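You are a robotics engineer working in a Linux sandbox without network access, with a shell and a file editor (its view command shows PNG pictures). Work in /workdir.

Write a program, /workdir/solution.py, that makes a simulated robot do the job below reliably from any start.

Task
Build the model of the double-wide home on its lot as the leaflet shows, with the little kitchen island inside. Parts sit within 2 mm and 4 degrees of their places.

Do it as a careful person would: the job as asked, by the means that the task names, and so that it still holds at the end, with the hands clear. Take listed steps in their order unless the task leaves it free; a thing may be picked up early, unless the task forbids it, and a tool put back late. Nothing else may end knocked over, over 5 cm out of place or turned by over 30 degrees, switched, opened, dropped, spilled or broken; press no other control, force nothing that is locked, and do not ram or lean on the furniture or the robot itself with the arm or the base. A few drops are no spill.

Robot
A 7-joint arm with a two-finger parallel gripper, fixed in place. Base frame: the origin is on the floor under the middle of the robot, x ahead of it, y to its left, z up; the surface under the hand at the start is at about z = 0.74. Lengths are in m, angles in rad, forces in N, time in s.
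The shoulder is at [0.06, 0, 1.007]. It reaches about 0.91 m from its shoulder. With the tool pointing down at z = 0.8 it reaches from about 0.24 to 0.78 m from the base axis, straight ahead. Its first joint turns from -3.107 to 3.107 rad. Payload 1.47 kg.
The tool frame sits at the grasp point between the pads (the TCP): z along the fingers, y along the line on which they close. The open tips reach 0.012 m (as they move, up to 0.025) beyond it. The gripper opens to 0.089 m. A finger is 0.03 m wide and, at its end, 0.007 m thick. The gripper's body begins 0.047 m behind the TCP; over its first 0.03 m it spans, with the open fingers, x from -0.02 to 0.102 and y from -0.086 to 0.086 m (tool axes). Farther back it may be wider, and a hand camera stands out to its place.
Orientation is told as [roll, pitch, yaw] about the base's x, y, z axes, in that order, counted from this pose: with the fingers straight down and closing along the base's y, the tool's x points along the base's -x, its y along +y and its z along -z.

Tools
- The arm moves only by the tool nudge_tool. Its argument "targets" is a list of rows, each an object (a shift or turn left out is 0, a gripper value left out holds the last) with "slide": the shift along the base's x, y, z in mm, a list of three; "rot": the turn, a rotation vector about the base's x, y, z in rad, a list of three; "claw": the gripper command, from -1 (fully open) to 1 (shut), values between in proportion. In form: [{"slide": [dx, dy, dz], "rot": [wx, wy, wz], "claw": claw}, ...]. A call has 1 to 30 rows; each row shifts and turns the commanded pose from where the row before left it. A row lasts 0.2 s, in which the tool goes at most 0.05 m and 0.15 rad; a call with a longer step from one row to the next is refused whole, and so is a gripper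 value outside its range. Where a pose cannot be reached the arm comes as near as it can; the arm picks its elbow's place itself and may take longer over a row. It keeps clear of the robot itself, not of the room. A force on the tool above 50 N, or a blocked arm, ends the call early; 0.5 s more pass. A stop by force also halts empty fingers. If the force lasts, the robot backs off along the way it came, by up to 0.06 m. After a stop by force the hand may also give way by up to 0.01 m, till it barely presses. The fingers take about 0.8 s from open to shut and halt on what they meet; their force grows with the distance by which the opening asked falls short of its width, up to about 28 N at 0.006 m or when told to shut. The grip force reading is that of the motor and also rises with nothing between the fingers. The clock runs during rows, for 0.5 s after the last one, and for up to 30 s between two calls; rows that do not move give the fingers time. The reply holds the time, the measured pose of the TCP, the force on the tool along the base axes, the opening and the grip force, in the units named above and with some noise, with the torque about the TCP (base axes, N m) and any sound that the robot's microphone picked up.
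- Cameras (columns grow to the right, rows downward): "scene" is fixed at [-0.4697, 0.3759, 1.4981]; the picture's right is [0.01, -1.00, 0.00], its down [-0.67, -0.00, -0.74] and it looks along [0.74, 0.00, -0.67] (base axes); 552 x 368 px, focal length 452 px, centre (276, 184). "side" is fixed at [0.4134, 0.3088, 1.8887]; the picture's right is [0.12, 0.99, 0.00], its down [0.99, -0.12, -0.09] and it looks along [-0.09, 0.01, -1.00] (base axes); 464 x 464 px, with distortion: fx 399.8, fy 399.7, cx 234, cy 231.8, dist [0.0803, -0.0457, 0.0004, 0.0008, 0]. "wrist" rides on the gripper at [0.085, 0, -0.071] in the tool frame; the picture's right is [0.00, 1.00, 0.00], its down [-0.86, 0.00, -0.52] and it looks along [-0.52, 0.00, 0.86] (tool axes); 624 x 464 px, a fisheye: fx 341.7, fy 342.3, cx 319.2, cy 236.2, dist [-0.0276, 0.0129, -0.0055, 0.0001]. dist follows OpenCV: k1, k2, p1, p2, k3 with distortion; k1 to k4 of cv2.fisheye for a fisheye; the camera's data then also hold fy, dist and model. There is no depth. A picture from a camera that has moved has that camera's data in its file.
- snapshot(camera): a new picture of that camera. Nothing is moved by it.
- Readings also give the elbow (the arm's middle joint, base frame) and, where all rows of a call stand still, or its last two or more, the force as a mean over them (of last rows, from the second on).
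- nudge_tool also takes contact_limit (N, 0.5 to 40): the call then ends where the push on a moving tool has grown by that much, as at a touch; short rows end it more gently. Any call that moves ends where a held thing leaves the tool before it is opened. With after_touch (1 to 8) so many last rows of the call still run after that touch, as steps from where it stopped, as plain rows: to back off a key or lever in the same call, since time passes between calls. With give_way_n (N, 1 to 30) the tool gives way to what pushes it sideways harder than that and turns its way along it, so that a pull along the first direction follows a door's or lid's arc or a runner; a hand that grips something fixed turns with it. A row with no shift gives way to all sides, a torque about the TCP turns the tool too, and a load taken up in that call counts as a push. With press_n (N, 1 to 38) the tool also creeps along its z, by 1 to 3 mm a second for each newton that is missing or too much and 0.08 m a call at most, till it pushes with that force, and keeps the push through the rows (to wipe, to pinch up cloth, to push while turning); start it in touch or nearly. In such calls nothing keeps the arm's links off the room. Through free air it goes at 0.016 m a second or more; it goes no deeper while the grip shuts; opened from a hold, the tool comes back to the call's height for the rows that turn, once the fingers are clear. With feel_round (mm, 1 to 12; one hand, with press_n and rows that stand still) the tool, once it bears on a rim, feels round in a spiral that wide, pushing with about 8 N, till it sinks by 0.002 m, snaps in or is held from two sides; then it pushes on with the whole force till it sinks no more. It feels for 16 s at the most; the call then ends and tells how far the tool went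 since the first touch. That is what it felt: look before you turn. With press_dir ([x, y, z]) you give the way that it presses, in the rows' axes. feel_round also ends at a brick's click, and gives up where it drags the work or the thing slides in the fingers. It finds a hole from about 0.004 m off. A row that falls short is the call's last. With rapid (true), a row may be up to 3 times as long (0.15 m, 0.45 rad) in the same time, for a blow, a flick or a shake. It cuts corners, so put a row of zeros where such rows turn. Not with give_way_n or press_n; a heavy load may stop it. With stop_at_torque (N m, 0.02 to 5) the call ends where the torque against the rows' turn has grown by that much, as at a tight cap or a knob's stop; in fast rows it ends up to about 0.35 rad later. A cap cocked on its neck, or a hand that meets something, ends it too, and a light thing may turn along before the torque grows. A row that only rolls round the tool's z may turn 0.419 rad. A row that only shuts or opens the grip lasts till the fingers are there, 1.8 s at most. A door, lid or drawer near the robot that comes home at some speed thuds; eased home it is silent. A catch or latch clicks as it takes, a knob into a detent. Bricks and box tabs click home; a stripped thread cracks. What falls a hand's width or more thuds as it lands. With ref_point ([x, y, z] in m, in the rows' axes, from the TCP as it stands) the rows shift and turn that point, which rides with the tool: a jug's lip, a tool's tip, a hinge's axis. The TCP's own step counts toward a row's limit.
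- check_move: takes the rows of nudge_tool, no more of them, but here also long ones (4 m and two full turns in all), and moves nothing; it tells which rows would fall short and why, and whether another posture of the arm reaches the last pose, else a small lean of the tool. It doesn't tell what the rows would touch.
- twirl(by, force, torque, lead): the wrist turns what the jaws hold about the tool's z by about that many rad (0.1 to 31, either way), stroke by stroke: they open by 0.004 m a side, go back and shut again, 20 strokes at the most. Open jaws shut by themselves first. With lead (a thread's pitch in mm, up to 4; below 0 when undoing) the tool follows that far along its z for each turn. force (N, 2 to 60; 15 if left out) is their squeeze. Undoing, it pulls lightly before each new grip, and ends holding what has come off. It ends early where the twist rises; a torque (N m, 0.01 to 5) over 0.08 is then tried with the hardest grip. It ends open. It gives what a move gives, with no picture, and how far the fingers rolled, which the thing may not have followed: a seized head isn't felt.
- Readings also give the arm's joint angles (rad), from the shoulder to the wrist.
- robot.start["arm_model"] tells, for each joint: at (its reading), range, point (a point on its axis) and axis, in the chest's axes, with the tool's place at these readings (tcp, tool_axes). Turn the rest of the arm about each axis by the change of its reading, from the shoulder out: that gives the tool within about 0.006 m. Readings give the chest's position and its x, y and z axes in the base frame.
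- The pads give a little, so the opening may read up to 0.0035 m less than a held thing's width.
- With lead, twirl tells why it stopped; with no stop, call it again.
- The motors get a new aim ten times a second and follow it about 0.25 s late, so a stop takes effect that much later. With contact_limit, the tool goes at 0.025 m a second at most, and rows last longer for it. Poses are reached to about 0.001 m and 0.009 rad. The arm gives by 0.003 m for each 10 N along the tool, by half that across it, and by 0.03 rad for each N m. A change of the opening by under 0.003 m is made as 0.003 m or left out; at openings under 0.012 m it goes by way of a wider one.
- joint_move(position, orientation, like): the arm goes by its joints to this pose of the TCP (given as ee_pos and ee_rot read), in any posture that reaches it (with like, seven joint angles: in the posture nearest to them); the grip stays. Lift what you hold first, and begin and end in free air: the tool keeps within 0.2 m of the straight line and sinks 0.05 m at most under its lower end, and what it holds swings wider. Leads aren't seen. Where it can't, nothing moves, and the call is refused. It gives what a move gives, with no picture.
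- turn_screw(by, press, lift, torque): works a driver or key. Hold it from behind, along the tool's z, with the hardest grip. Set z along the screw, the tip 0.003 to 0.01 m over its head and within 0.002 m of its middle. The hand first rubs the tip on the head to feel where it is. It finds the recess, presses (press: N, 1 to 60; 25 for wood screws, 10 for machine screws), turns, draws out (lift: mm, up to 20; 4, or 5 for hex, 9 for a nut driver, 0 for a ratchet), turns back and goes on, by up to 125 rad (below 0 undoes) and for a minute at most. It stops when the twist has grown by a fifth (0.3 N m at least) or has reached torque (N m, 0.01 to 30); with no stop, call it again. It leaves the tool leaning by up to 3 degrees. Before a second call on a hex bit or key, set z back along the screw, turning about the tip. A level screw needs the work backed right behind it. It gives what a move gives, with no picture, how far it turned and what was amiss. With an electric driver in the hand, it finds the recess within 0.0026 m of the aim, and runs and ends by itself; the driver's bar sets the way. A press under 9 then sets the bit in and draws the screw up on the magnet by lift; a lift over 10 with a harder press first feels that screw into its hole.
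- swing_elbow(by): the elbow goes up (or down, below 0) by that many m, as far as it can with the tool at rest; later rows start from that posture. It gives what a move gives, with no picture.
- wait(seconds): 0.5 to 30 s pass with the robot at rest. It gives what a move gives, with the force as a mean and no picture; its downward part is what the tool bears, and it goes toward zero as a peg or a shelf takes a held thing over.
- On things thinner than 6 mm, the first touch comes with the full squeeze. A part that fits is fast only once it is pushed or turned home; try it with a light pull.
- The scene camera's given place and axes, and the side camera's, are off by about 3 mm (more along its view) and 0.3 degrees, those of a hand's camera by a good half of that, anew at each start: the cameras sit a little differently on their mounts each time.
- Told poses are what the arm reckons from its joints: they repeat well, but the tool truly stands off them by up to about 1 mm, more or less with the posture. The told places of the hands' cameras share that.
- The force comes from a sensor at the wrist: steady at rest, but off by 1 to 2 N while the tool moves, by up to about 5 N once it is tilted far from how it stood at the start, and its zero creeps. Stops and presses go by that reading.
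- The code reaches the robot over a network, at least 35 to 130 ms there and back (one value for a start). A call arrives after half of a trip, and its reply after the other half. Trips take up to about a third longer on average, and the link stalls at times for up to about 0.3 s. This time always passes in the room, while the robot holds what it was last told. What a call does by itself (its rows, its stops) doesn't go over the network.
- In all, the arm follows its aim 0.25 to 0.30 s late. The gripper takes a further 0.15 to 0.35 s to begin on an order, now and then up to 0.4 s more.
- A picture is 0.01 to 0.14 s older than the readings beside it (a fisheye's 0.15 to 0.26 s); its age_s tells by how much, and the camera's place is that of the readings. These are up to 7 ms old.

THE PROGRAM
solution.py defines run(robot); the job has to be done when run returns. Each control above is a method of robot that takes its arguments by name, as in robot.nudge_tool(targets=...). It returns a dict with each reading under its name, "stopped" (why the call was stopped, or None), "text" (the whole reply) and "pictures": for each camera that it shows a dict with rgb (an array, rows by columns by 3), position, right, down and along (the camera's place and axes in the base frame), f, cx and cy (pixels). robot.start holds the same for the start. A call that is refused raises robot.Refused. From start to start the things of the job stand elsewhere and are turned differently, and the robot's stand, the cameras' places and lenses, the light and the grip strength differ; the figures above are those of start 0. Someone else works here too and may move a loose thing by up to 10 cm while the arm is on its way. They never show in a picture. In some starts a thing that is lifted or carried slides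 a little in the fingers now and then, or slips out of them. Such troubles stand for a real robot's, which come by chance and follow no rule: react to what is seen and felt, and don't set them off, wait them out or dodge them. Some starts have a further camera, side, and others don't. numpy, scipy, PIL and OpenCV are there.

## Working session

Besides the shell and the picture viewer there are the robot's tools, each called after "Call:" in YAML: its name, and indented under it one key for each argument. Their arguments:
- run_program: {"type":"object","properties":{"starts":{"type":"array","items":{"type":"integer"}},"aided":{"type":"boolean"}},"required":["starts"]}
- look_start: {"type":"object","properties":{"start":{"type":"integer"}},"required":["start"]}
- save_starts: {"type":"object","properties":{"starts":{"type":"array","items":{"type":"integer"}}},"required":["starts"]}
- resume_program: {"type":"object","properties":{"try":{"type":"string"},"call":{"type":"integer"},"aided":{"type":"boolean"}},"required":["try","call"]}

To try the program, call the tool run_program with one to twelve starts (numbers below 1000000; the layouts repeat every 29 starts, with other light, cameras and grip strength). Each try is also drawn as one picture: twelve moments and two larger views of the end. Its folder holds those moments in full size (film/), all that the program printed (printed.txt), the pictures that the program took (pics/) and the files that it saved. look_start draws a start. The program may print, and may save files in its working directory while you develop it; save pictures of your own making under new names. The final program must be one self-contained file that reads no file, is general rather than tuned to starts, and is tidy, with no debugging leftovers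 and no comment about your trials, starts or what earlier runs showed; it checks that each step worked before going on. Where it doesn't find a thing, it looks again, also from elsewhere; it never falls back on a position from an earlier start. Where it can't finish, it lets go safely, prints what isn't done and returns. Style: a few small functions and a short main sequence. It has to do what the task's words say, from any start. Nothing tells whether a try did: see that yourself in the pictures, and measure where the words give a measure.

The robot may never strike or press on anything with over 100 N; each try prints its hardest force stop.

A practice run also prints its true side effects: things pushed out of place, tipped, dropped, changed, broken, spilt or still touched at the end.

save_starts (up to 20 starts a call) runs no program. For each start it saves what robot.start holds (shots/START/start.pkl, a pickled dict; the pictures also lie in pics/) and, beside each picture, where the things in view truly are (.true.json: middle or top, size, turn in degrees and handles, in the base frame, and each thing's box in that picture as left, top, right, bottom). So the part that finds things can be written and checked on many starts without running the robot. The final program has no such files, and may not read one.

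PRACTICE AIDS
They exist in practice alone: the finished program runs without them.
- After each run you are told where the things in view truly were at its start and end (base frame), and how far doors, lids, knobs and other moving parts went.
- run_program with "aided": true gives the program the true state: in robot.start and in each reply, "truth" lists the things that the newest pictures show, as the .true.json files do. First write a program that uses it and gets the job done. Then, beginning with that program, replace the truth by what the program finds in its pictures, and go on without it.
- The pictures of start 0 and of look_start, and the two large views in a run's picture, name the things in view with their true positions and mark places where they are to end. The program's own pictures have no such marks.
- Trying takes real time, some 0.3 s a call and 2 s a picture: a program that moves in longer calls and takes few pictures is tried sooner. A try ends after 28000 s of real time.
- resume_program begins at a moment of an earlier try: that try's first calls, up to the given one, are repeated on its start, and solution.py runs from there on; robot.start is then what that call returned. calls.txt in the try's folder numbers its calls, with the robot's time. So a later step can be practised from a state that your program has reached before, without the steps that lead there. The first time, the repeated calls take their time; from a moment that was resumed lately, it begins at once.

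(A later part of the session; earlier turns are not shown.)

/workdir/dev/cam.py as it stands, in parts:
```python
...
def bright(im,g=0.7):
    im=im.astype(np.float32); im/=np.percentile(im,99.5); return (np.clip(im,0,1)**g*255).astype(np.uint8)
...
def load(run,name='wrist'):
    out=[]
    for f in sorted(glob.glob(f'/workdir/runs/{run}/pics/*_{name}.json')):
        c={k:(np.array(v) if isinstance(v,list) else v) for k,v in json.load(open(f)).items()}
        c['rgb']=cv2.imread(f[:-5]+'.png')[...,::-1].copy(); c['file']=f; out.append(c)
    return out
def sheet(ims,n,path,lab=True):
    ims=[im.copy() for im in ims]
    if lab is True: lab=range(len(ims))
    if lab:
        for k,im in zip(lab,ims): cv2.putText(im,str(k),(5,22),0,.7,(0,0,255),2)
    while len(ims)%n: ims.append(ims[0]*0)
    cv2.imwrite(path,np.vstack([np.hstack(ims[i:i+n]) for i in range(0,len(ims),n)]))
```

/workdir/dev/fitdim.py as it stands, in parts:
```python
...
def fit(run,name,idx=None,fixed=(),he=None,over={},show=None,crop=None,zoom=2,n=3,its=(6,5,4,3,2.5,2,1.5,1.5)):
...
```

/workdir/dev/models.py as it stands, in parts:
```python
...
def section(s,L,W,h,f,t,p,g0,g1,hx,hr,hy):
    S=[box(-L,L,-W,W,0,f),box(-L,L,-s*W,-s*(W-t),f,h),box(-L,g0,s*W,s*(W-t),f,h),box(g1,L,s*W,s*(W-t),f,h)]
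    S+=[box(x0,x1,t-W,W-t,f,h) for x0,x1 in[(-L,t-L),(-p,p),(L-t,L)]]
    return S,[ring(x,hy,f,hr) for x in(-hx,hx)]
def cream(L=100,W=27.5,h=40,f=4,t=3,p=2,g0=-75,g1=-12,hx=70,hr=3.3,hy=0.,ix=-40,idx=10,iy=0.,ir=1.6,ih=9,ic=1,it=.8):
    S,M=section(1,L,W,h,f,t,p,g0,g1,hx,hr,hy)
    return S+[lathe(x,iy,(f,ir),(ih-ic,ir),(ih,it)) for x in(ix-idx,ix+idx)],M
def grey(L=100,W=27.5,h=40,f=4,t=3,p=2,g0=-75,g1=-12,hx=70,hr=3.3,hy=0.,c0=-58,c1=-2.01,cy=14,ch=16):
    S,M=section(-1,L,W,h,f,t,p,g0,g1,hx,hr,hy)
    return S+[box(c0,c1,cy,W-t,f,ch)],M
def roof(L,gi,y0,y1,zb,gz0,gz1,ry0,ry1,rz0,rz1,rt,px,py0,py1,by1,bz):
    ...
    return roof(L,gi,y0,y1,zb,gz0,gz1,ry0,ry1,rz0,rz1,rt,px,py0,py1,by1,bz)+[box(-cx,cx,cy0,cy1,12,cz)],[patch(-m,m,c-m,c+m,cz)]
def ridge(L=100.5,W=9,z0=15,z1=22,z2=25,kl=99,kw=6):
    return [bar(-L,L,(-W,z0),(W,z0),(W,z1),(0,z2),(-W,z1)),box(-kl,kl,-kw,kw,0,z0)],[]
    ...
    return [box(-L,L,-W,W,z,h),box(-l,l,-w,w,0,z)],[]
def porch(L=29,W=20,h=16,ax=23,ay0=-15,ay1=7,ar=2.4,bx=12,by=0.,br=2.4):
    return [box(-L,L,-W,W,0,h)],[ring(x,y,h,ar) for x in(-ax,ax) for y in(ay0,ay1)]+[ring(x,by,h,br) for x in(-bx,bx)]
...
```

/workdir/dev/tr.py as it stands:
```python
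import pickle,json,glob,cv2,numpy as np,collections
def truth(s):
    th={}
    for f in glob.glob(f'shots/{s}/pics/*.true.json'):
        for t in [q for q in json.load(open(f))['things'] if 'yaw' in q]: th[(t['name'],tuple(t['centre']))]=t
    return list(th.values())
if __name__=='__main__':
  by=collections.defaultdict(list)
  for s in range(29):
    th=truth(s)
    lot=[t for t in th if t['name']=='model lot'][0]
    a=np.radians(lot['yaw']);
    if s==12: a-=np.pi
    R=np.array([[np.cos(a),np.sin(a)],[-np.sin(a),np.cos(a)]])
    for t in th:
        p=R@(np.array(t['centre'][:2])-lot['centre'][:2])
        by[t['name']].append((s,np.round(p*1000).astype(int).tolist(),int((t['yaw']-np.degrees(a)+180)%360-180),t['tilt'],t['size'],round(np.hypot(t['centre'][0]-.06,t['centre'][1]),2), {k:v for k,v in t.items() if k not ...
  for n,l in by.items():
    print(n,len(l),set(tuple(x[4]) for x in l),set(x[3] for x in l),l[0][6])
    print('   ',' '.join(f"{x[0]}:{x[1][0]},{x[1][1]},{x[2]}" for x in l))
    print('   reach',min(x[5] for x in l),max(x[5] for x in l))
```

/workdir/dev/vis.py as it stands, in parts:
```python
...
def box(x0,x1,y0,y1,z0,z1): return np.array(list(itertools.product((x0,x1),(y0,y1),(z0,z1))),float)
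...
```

View /workdir/start0/pics/000_scene.png

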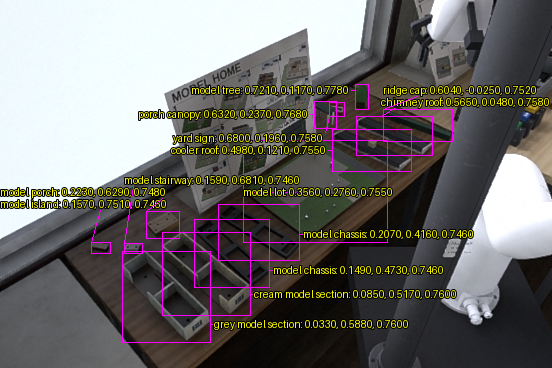

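View /workdir/start0/pics/000_wrist.png

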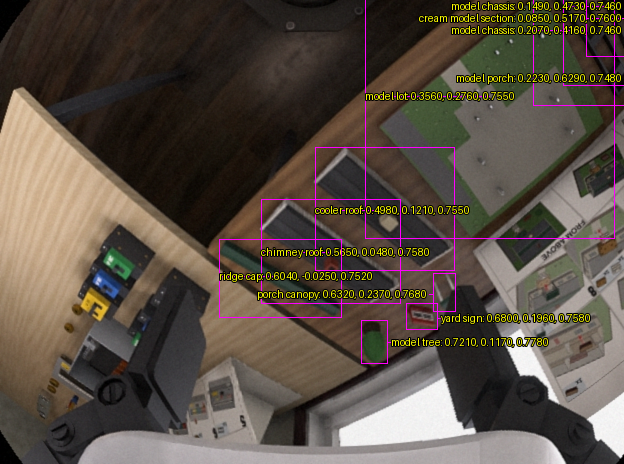

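```bash
cd /workdir; cat dev/leaf.py; python3 -c "
import cv2,glob
for f in sorted(glob.glob('view/leaf*.png')+glob.glob('view/[ab].png')): print(f,cv2.imread(f).shape)"; python3 -c "
import json
print(json.load(open('shots/0/pics/000_scene.true.json')))" | head -c 5000
```

```text
import pickle,sys; sys.path.insert(0,'dev')
from cam import *
L=pickle.load(open('runs/004_start9/log.pkl','rb'))
lean=np.radians(17);n=np.array([-np.cos(lean),0,np.sin(lean)]); up=np.array([np.sin(lean),0,np.cos(lean)])
for k,r in enumerate(L):
    c=r['pictures']['wrist']
    d=.27 if k==0 else .165
    o=c['position']-n*d
    if k==0: im=warp(c,o-up*.02,[0,-1,0],-up,1600,1200,.0003)
    else: im=warp(c,o-up*.025,[0,-1,0],-up,1100,800,.00017)
    cv2.imwrite(f'view/leaf{k}.png',bright(im,0.9))
view/a.png (1600, 1800, 3)
view/b.png (1764, 1764, 3)
view/leaf0.png (1200, 1600, 3)
view/leaf1.png (800, 1100, 3)
view/leaf10.png (800, 1100, 3)
view/leaf11.png (800, 1100, 3)
view/leaf12.png (800, 1100, 3)
view/leaf2.png (800, 1100, 3)
view/leaf3.png (800, 1100, 3)
view/leaf4.png (800, 1100, 3)
view/leaf5.png (800, 1100, 3)
view/leaf6.png (800, 1100, 3)
view/leaf7.png (800, 1100, 3)
view/leaf8.png (800, 1100, 3)
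view/leaf9.png (800, 1100, 3)
{'time_s': 0.0, 'things': [{'name': 'model lot', 'centre': [0.356, 0.276, 0.755], 'size': [0.29, 0.215, 0.03], 'yaw': -46.0, 'tilt': 0, 'foot_top_z': [0.74, 0.77], 'box': [243, 140, 387, 242]}, {'name': 'model chassis', 'centre': [0.207, 0.416, 0.746], 'size': [0.196, 0.046, 0.012], 'yaw': 52.0, 'tilt': 0, 'foot_top_z': [0.74, 0.752], 'box': [218, 204, 299, 260]}, {'name': 'model chassis', 'centre': [0.149, 0.473, 0.746], 'size': [0.196, 0.046, 0.012], 'yaw': 43.0, 'tilt': 0, 'foot_top_z': [0.74, 0.752], 'box': [194, 219, 269, 287]}, {'name': 'cream model section', 'centre': [0.085, 0.517, 0.76], 'size': [0.2, 0.055, 0.04], 'yaw': 48.0, 'tilt': 0, 'foot_top_z': [0.74, 0.78], 'box': [162, 232, 250, 315]}, {'name': 'grey model section', 'centre': [0.033, 0.588, 0.76], 'size': [0.2, 0.055, 0.04], 'yaw': 46.0, 'tilt': 0, 'foot_top_z': [0.74, 0.78], 'box': [122, 251, 210, 342]}, {'name': 'model island', 'centre': [0.157, 0.751, 0.746], 'size': [0.036, 0.013, 0.013], 'yaw': -103.0, 'tilt': 0, 'foot_top_z': [0.74, 0.753], 'box': [91, 242, 110, 253]}, {'name': 'cooler roof', 'centre': [0.498, 0.121, 0.755], 'size': [0.208, 0.059, 0.031], 'yaw': 50.0, 'tilt': 0, 'foot_top_z': [0.74, 0.771], 'box': [332, 129, 411, 171]}, {'name': 'chimney roof', 'centre': [0.565, 0.048, 0.758], 'size': [0.208, 0.059, 0.036], 'yaw': 50.0, 'tilt': 0, 'foot_top_z': [0.74, 0.776], 'box': [356, 116, 432, 155]}, {'name': 'ridge cap', 'centre': [0.604, -0.025, 0.752], 'size': [0.201, 0.018, 0.025], 'yaw': -126.0, 'tilt': 0, 'foot_top_z': [0.74, 0.765], 'box': [383, 109, 452, 141]}, {'name': 'model porch', 'centre': [0.223, 0.629, 0.748], 'size': [0.058, 0.04, 0.016], 'yaw': -48.0, 'tilt': 0, 'foot_top_z': [0.74, 0.756], 'box': [146, 211, 179, 238]}, {'name': 'model stairway',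 'centre': [0.159, 0.681, 0.746], 'size': [0.03, 0.024, 0.012], 'yaw': 89.0, 'tilt': 0, 'foot_top_z': [0.74, 0.752], 'box': [124, 243, 142, 253]}, {'name': 'porch canopy', 'centre': [0.632, 0.237, 0.768], 'size': [0.056, 0.031, 0.056], 'yaw': -134.0, 'tilt': 0, 'foot_top_z': [0.74, 0.796], 'box': [314, 101, 336, 128]}, {'name': 'model tree', 'centre': [0.721, 0.117, 0.778], 'size': [0.036, 0.036, 0.076], 'yaw': -33.0, 'tilt': 0, 'foot_top_z': [0.74, 0.816], 'box': [355, 84, 368, 109]}, {'name': 'yard sign', 'centre': [0.68, 0.196, 0.758], 'size': [0.042, 0.014, 0.036], 'yaw': -106.0, 'tilt': 0, 'foot_top_z': [0.74, 0.776], 'box': [329, 102, 344, 116]}]}
```

View /workdir/view/leaf0.png

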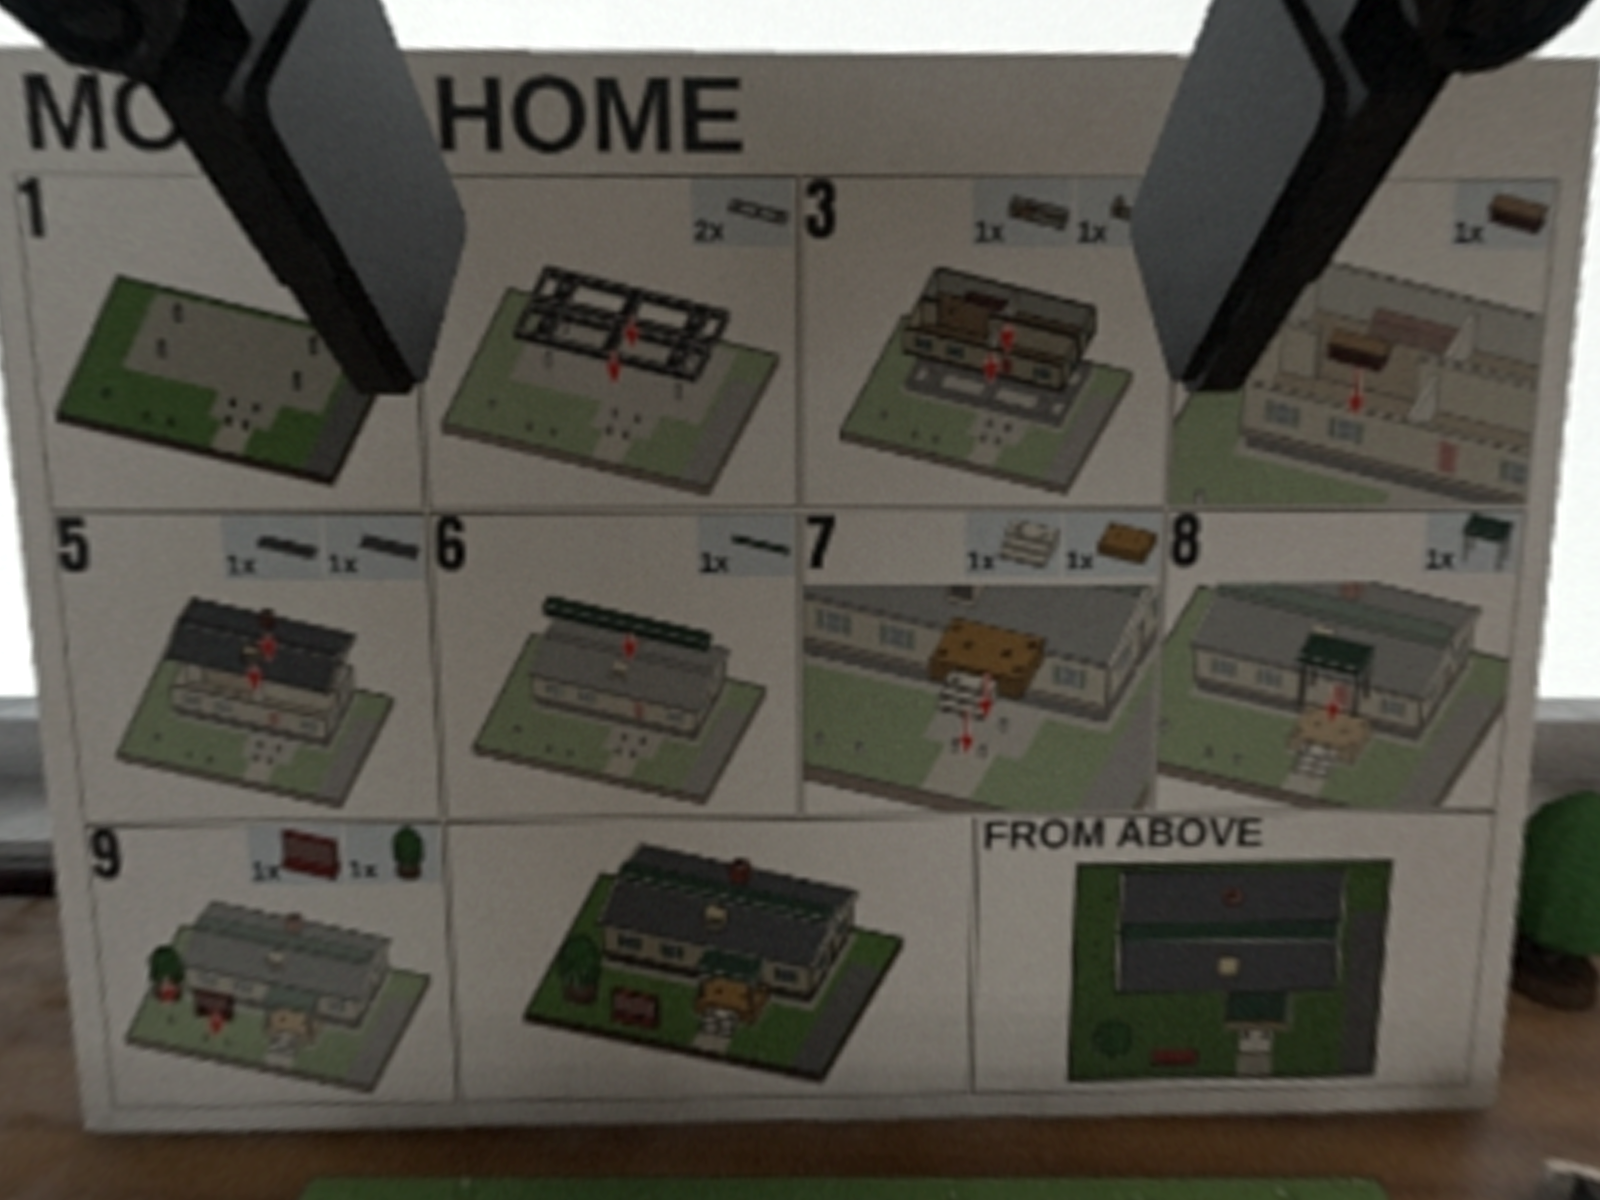

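View /workdir/view/a.png

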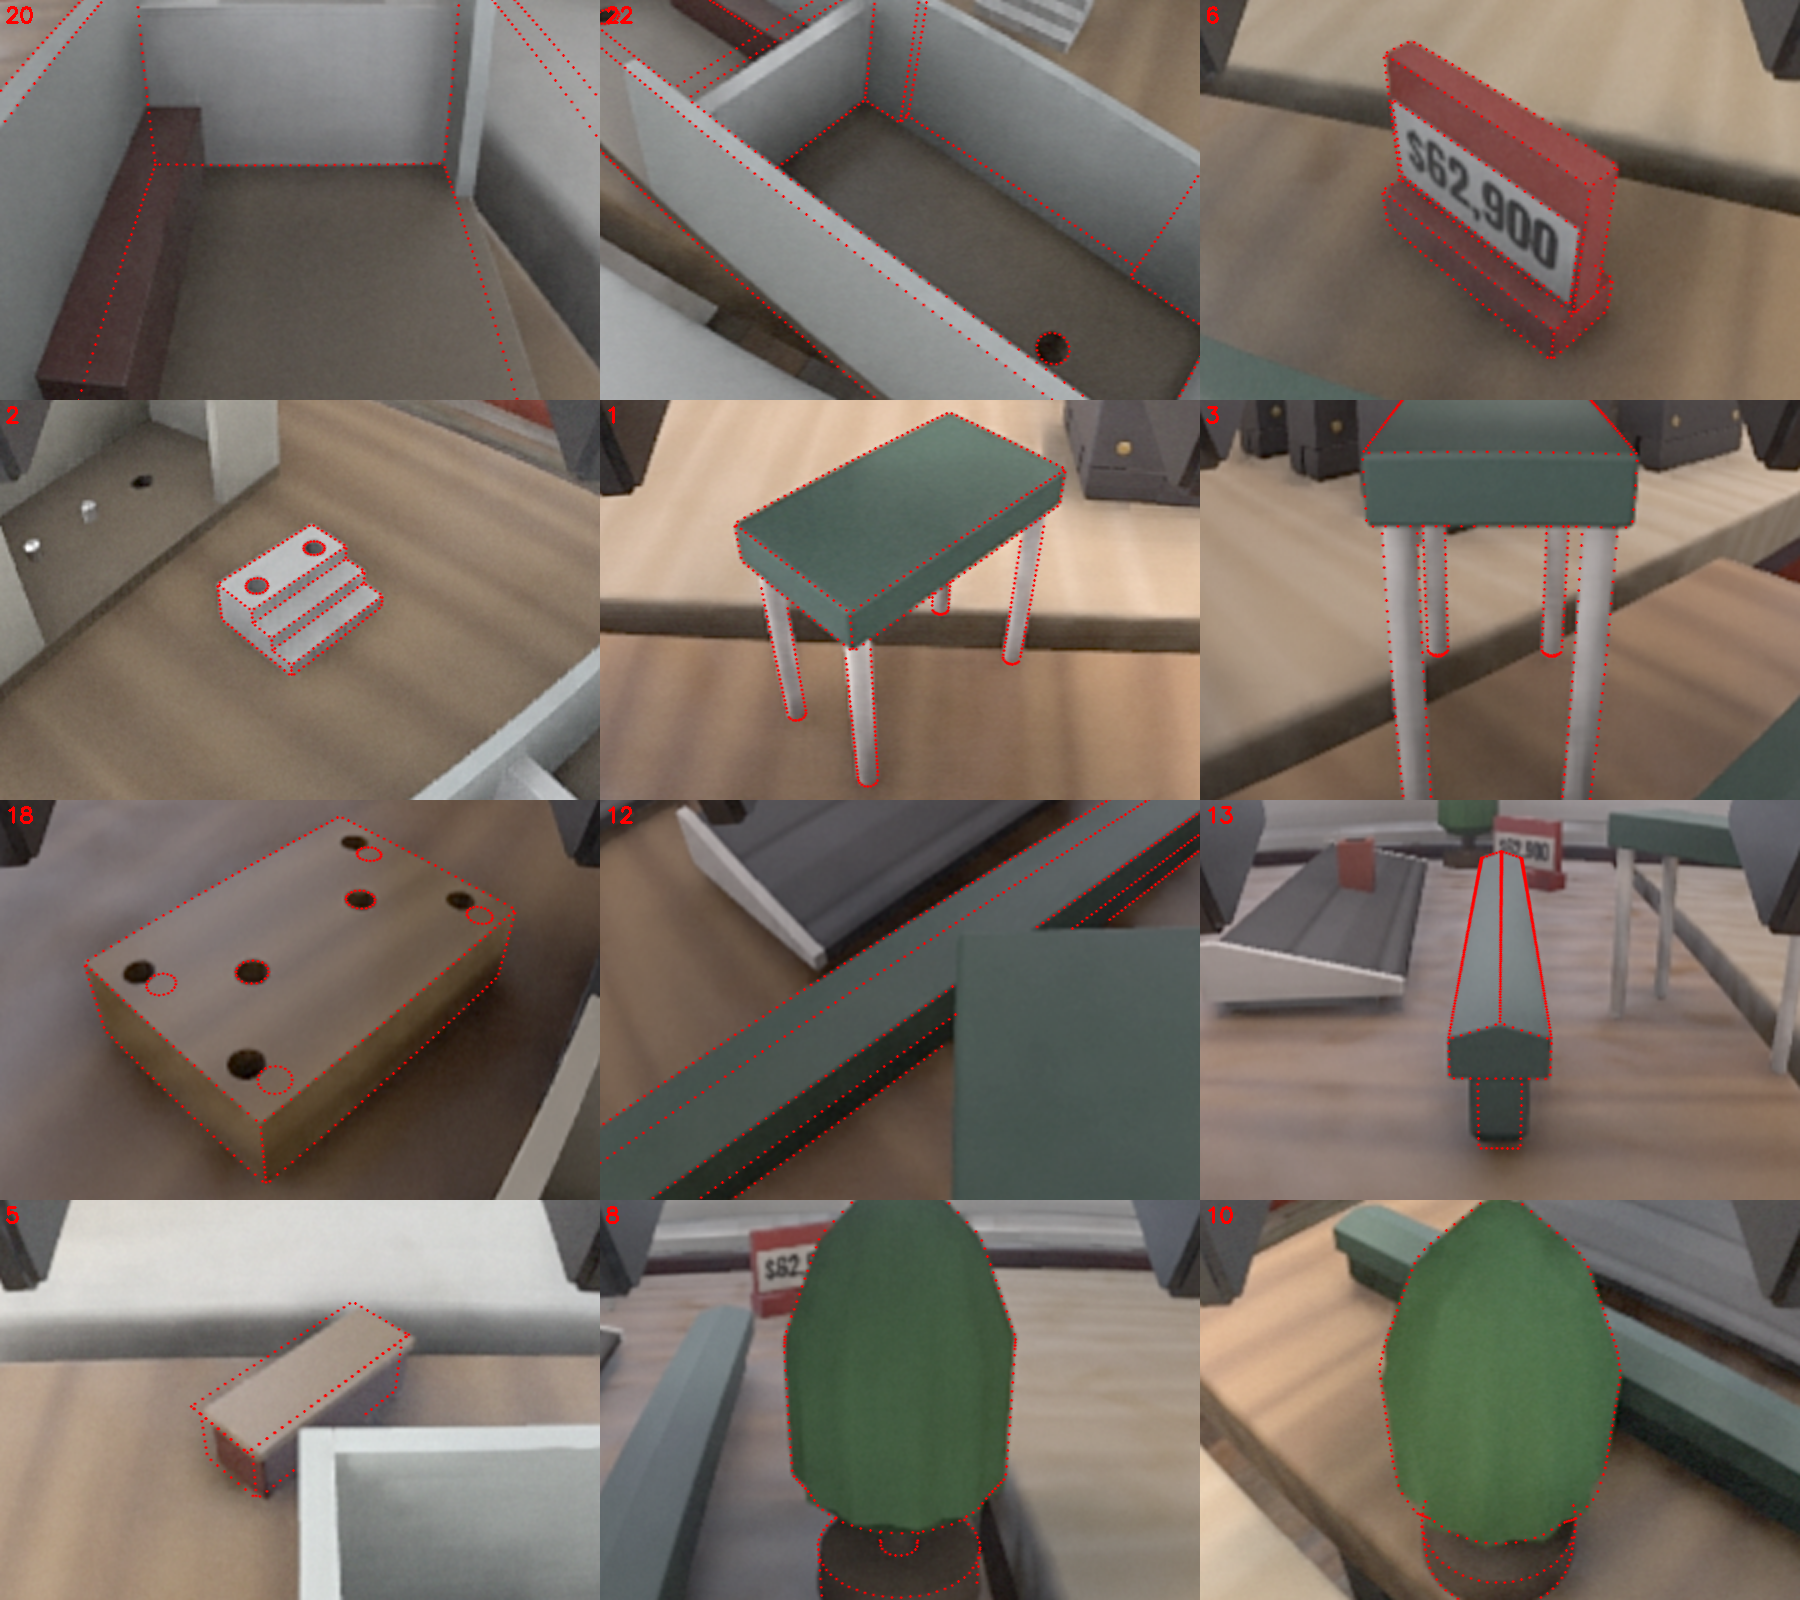

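```bash
cd /workdir/dev; python3 - <<'E'
import pickle,cam as cm,cv2,numpy as np
L=pickle.load(open('../runs/006_start11/log.pkl','rb'))
print([l['tag'] for l in L])
ims=[cv2.rotate(cm.bright(l['cam']['rgb'][...,::-1],.6),cv2.ROTATE_180) for l in L[:12]]
cm.sheet(ims,3,'../view/a.png')
E
```

```text
['cooler roof', 'cooler roof', 'cooler roof', 'cooler roof', 'cooler roof', 'cooler roof', 'chimney roof', 'chimney roof', 'chimney roof', 'chimney roof', 'chimney roof', 'chimney roof', 'ridge cap', 'ridge cap', 'ridge cap', 'ridge cap', 'ridge cap', 'ridge cap', 'yard sign', 'yard sign', 'yard sign', 'yard sign', 'porch canopy', 'porch canopy', 'porch canopy', 'porch canopy', 'model tree', 'model tree', 'model tree', 'model tree', 'model porch', 'model porch', 'model porch', 'model porch', 'model stairway', 'model stairway', 'model stairway', 'model stairway', 'model island', 'model island', 'model island', 'model island', 'grey model section', 'grey model section', 'grey model section', 'grey model section']
```

View /workdir/view/a.png

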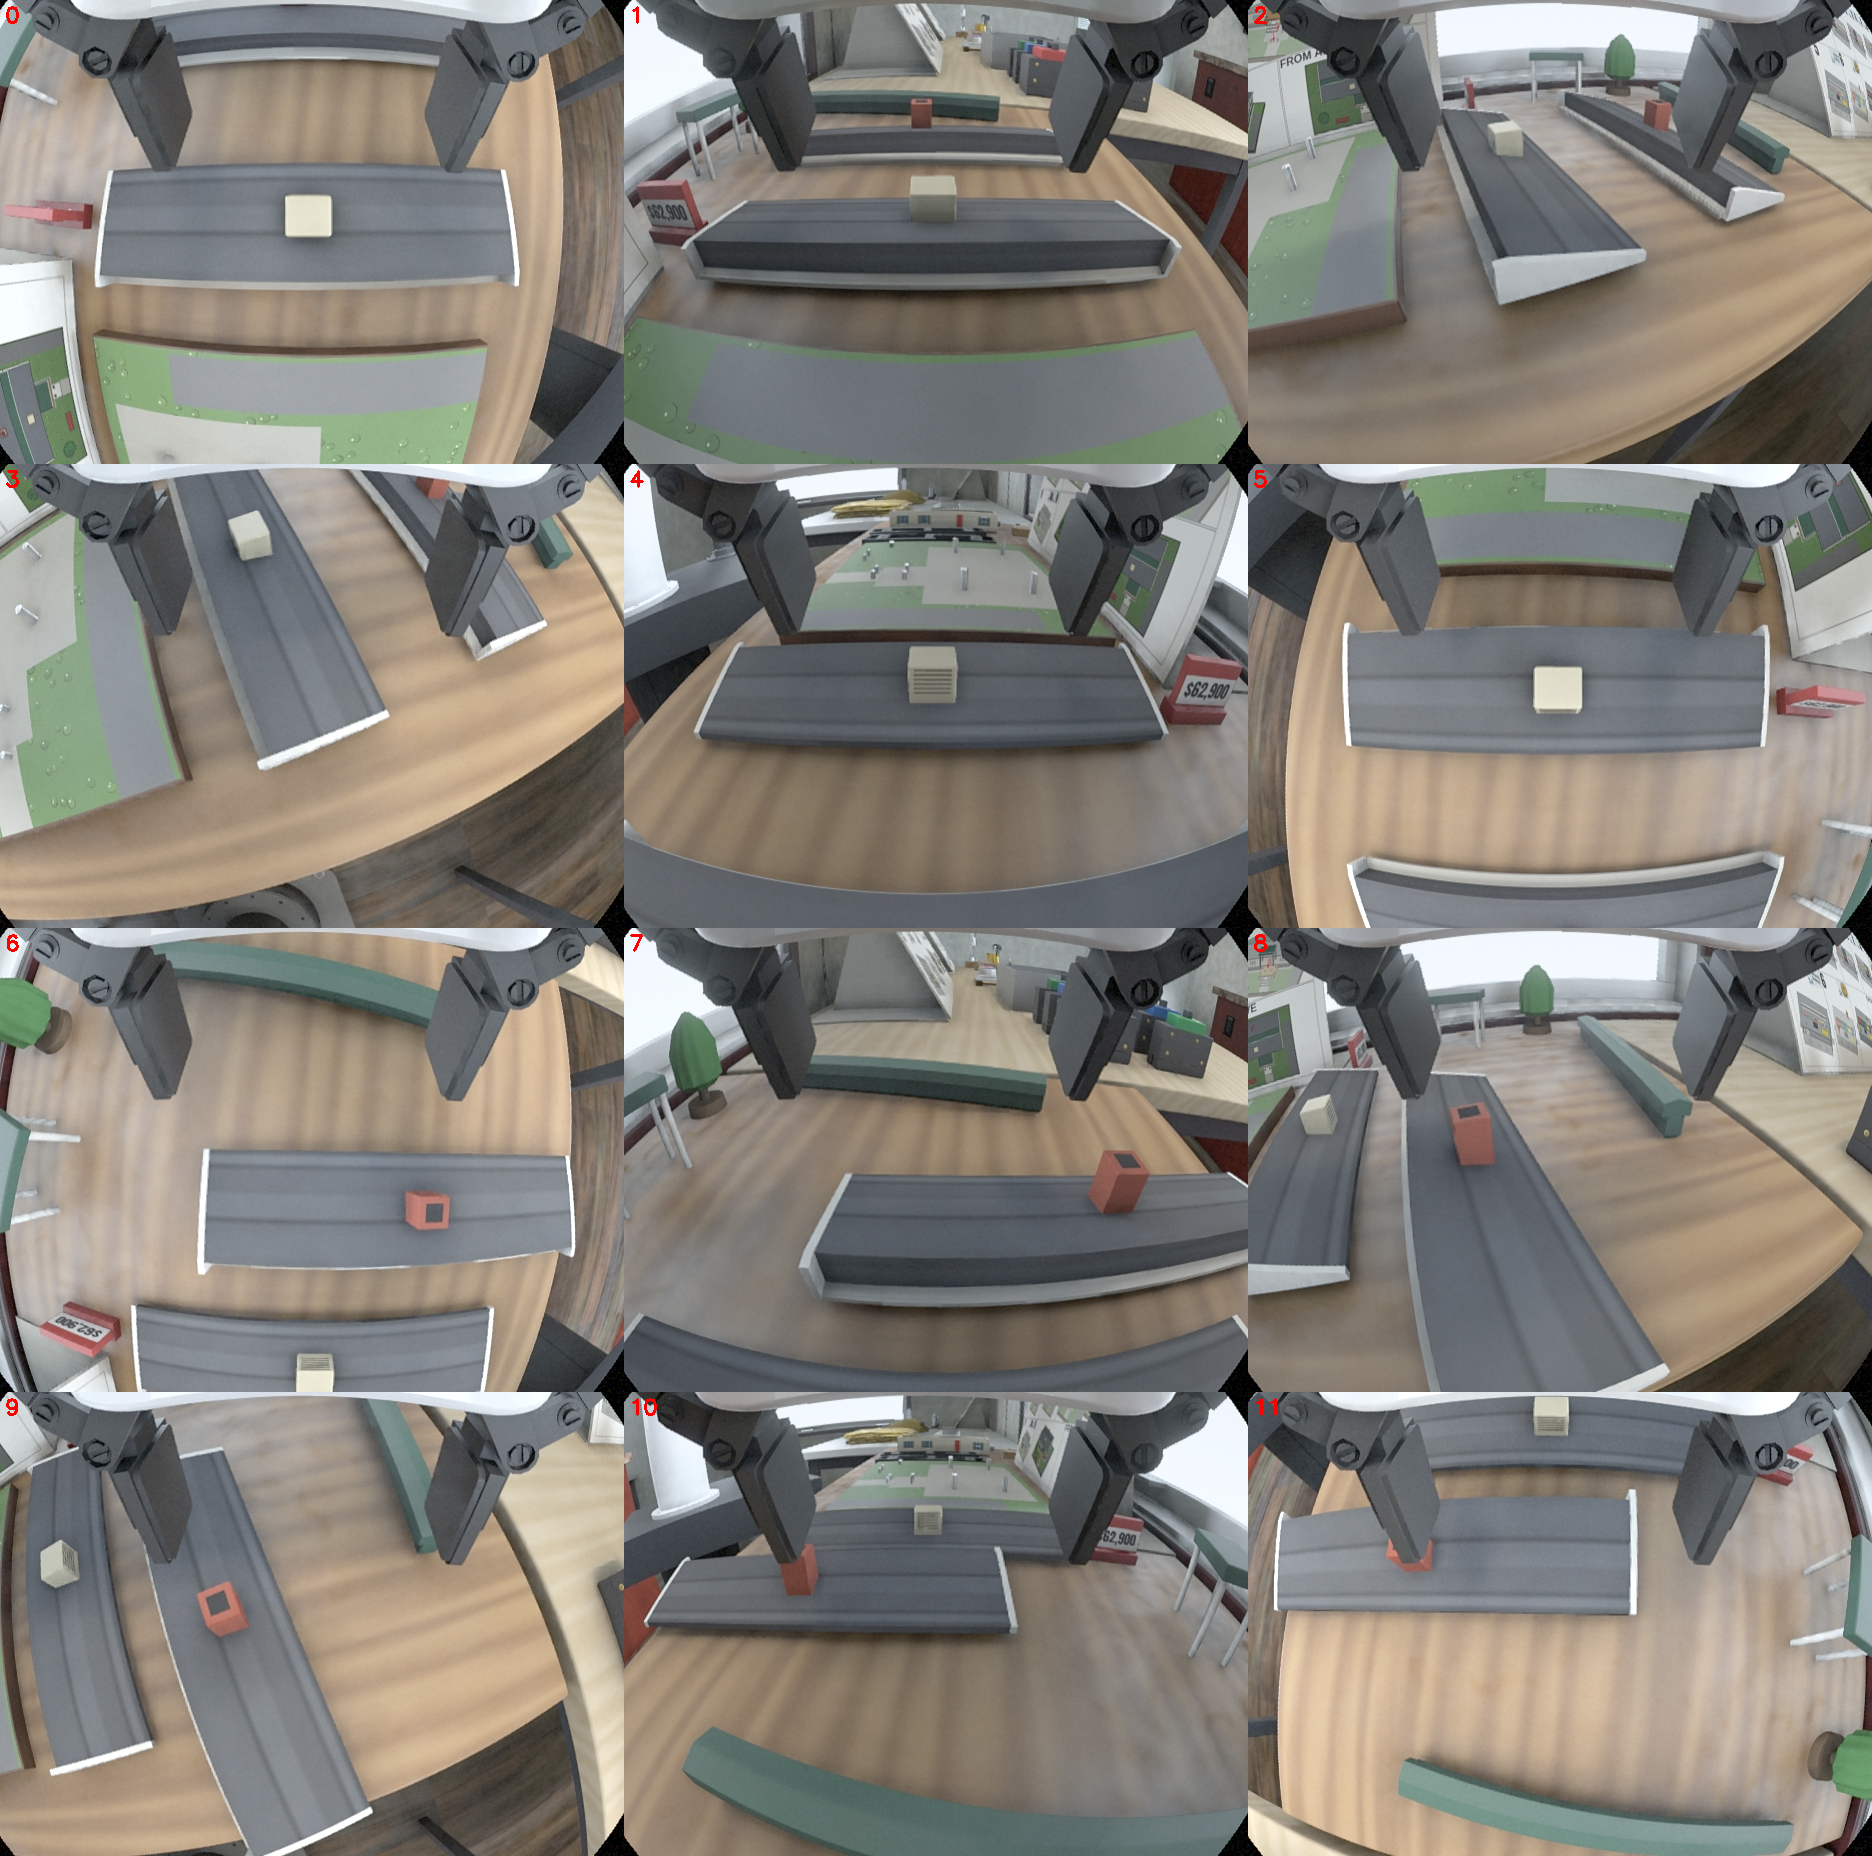

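```bash
cd /workdir/dev; python3 - <<'E'
import re
s=open('models.py').read()
s=s.replace("""def grey(L=100,W=27.5,h=40,f=4,t=3,p=2,g0=-75,g1=-12,hx=70,hr=3.3,hy=0.,c0=-58,c1=-2.01,cy=14,ch=16):
    S,M=section(-1,L,W,h,f,t,p,g0,g1,hx,hr,hy)
    return S+[box(c0,c1,cy,W-t,f,ch)],M""","""def grey(L=100,W=27.5,h=40,f=5,t=3,p=2,g0=12,g1=75,hx=70,hr=3.3,hy=0.,c0=2.01,c1=60,cy=-14,ch=16):
    S,M=section(1,L,W,h,f,t,p,g0,g1,hx,hr,hy)
    return S+[box(c0,c1,t-W,cy,f,ch)],M""")
s=s.replace("ax=23,ay0=-15,ay1=7,ar=2.4","ax=24,ay0=-9,ay1=15,ar=2.4").replace("kl=99,kw=6","kl=96,kw=5.5")
s=s.replace("def cream(L=100,W=27.5,h=40,f=4","def cream(L=100,W=27.5,h=40,f=5")
open('models.py','w').write(s)
E
cat > f2.py <<'E'
from fitdim import *
he14,i1,l1,pp=fit('007_start14','grey model section',fixed=['L','W','h'],show=[20,22],crop=(300,200))
he24,i4,l4,pp=fit('007_start24','porch canopy',idx=range(11),show=[],over=dict(ax=24,ay0=-12,ay1=12))
_,i5,l5,pp=fit('007_start24','model porch',he=he24,show=[18])
_,i6,l6,pp=fit('007_start24','ridge cap',he=he24,show=[13],crop=(300,200))
he11,i7,l7,pp=fit('006_start11','cooler roof',show=[0,1,2,3,4],crop=(300,200))
_,i8,l8,pp=fit('006_start11','chimney roof',he=he11,show=[7,8,10],crop=(300,200))
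cm.sheet(i1+i5+i6+i7+i8,3,'../view/a.png',l1+l5+l6+l7+l8)
E
time python3 f2.py
```

```text
grey model section 007_start14 median res 0.23 pose [-1.46  0.25 -0.44] [0.08 0.06 0.41] he [-1.19 -0.35  1.38] [-5.33  2.9   1.35]
   f=5.08, t=3.03, p=1.71, g0=11.64, g1=75.05, hx=69.94, hr=3.39, hy=0.08, c0=3.72, c1=59.81, cy=-15.37, ch=17.15
   per-view rms [0.41 0.47 0.5 ] [0.36 0.75 0.8 ]
porch canopy 007_start24 median res 0.28 pose [0.06 0.28 0.19] [-0.02  0.08  0.14] he [ 0.32 -1.03 -0.14] [-0.52  1.05 -0.13]
   L=27.44(±0.2), W=15.16, h=55.43(±0.4), z=46.83(±0.4), ax=23.88, ay0=-12.02, ay1=11.88, r=2.12, c=0.82(±0.3), rt=1.39(±0.3)
   per-view rms [0.47 0.46 0.2 ] [0.31 0.36 0.07]
model porch 007_start24 median res 0.17 pose [ 1.18  0.11 -0.23] [-0.09  0.06  0.14] he [ 0.4  -1.04 -0.2 ] [-0.55  1.11 -0.12]
   L=28.89, W=19.99, h=15.74, ax=24.01, ay0=-9.43, ay1=14.38, ar=0.01, bx=11.94, by=-0.01, br=2.43
   per-view rms [0.12 0.18 0.29] [0.2  0.1  0.09]
ridge cap 007_start24 median res 0.19 pose [ 0.3  -0.75  0.16] [-0.01 -0.06 -0.22] he [ 0.25 -0.81 -0.16] [-0.55  1.19 -0.31]
   L=99.72(±0.2), W=8.93, z0=14.30, z1=21.95, z2=24.96, kl=95.22(±0.4), kw=3.86
   per-view rms [0.28 0.43 0.18] [0.29 0.5  0.5 ]
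cooler roof 006_start11 median res 0.19 pose [ 0.56 -0.41  0.38] [-0.02  0.04  0.24] he [ 1.26 -0.11  1.98] [ 1.01  1.81 -3.01]
   L=102.83(±0.4), gi=99.73(±0.4), y0=-28.56(±0.6), y1=29.27(±0.6), zb=5.41(±0.4), gz0=9.23(±0.4), gz1=23.33(±0.4), ry0=-28.52(±0.6), ry1=23.84(±0.6), rz0=9.10(±0.4), rz1=22.09(±0.4), rt=4.81, px=96.00(±1.5), py0=-20.00(±1.5), py1=24.00(±1.5), by1=29.84(±0.6), bz=5.42(±0.4), cx=8.81, cy0=-11.02(±0.6), cy1=8.41(±0.6), cz=30.31(±0.4)
   per-view rms [0.37 0.58 0.45] [0.57 0.27 0.79]
chimney roof 006_start11 median res 0.21 pose [ 0.29 -0.33  0.79] [ 0.03 -0.05  0.48] he [ 1.11 -0.41  1.99] [ 0.78  1.76 -2.98]
   L=101.69(±0.2), gi=101.68(±0.2), y0=-28.21(±0.6), y1=28.34(±0.6), zb=7.47(±0.4), gz0=9.24(±0.4), gz1=23.18(±0.4), ry0=-28.70(±0.6), ry1=23.33(±0.5), rz0=6.99(±0.4), rz1=23.29(±0.4), rt=4.81, px=96.00(±1.5), py0=-20.00(±1.5), py1=24.00(±1.5), by1=29.52(±0.6), bz=7.48(±0.4), cx=5.26, cy0=-6.72(±0.6), cy1=5.76(±0.6), cz=36.00(±0.4), m=3.73(±0.2)
   per-view rms [0.23 0.35 0.45] [0.26 0.35 0.56]
real	0m6.681s
user	0m10.836s
sys	0m0.316s
```

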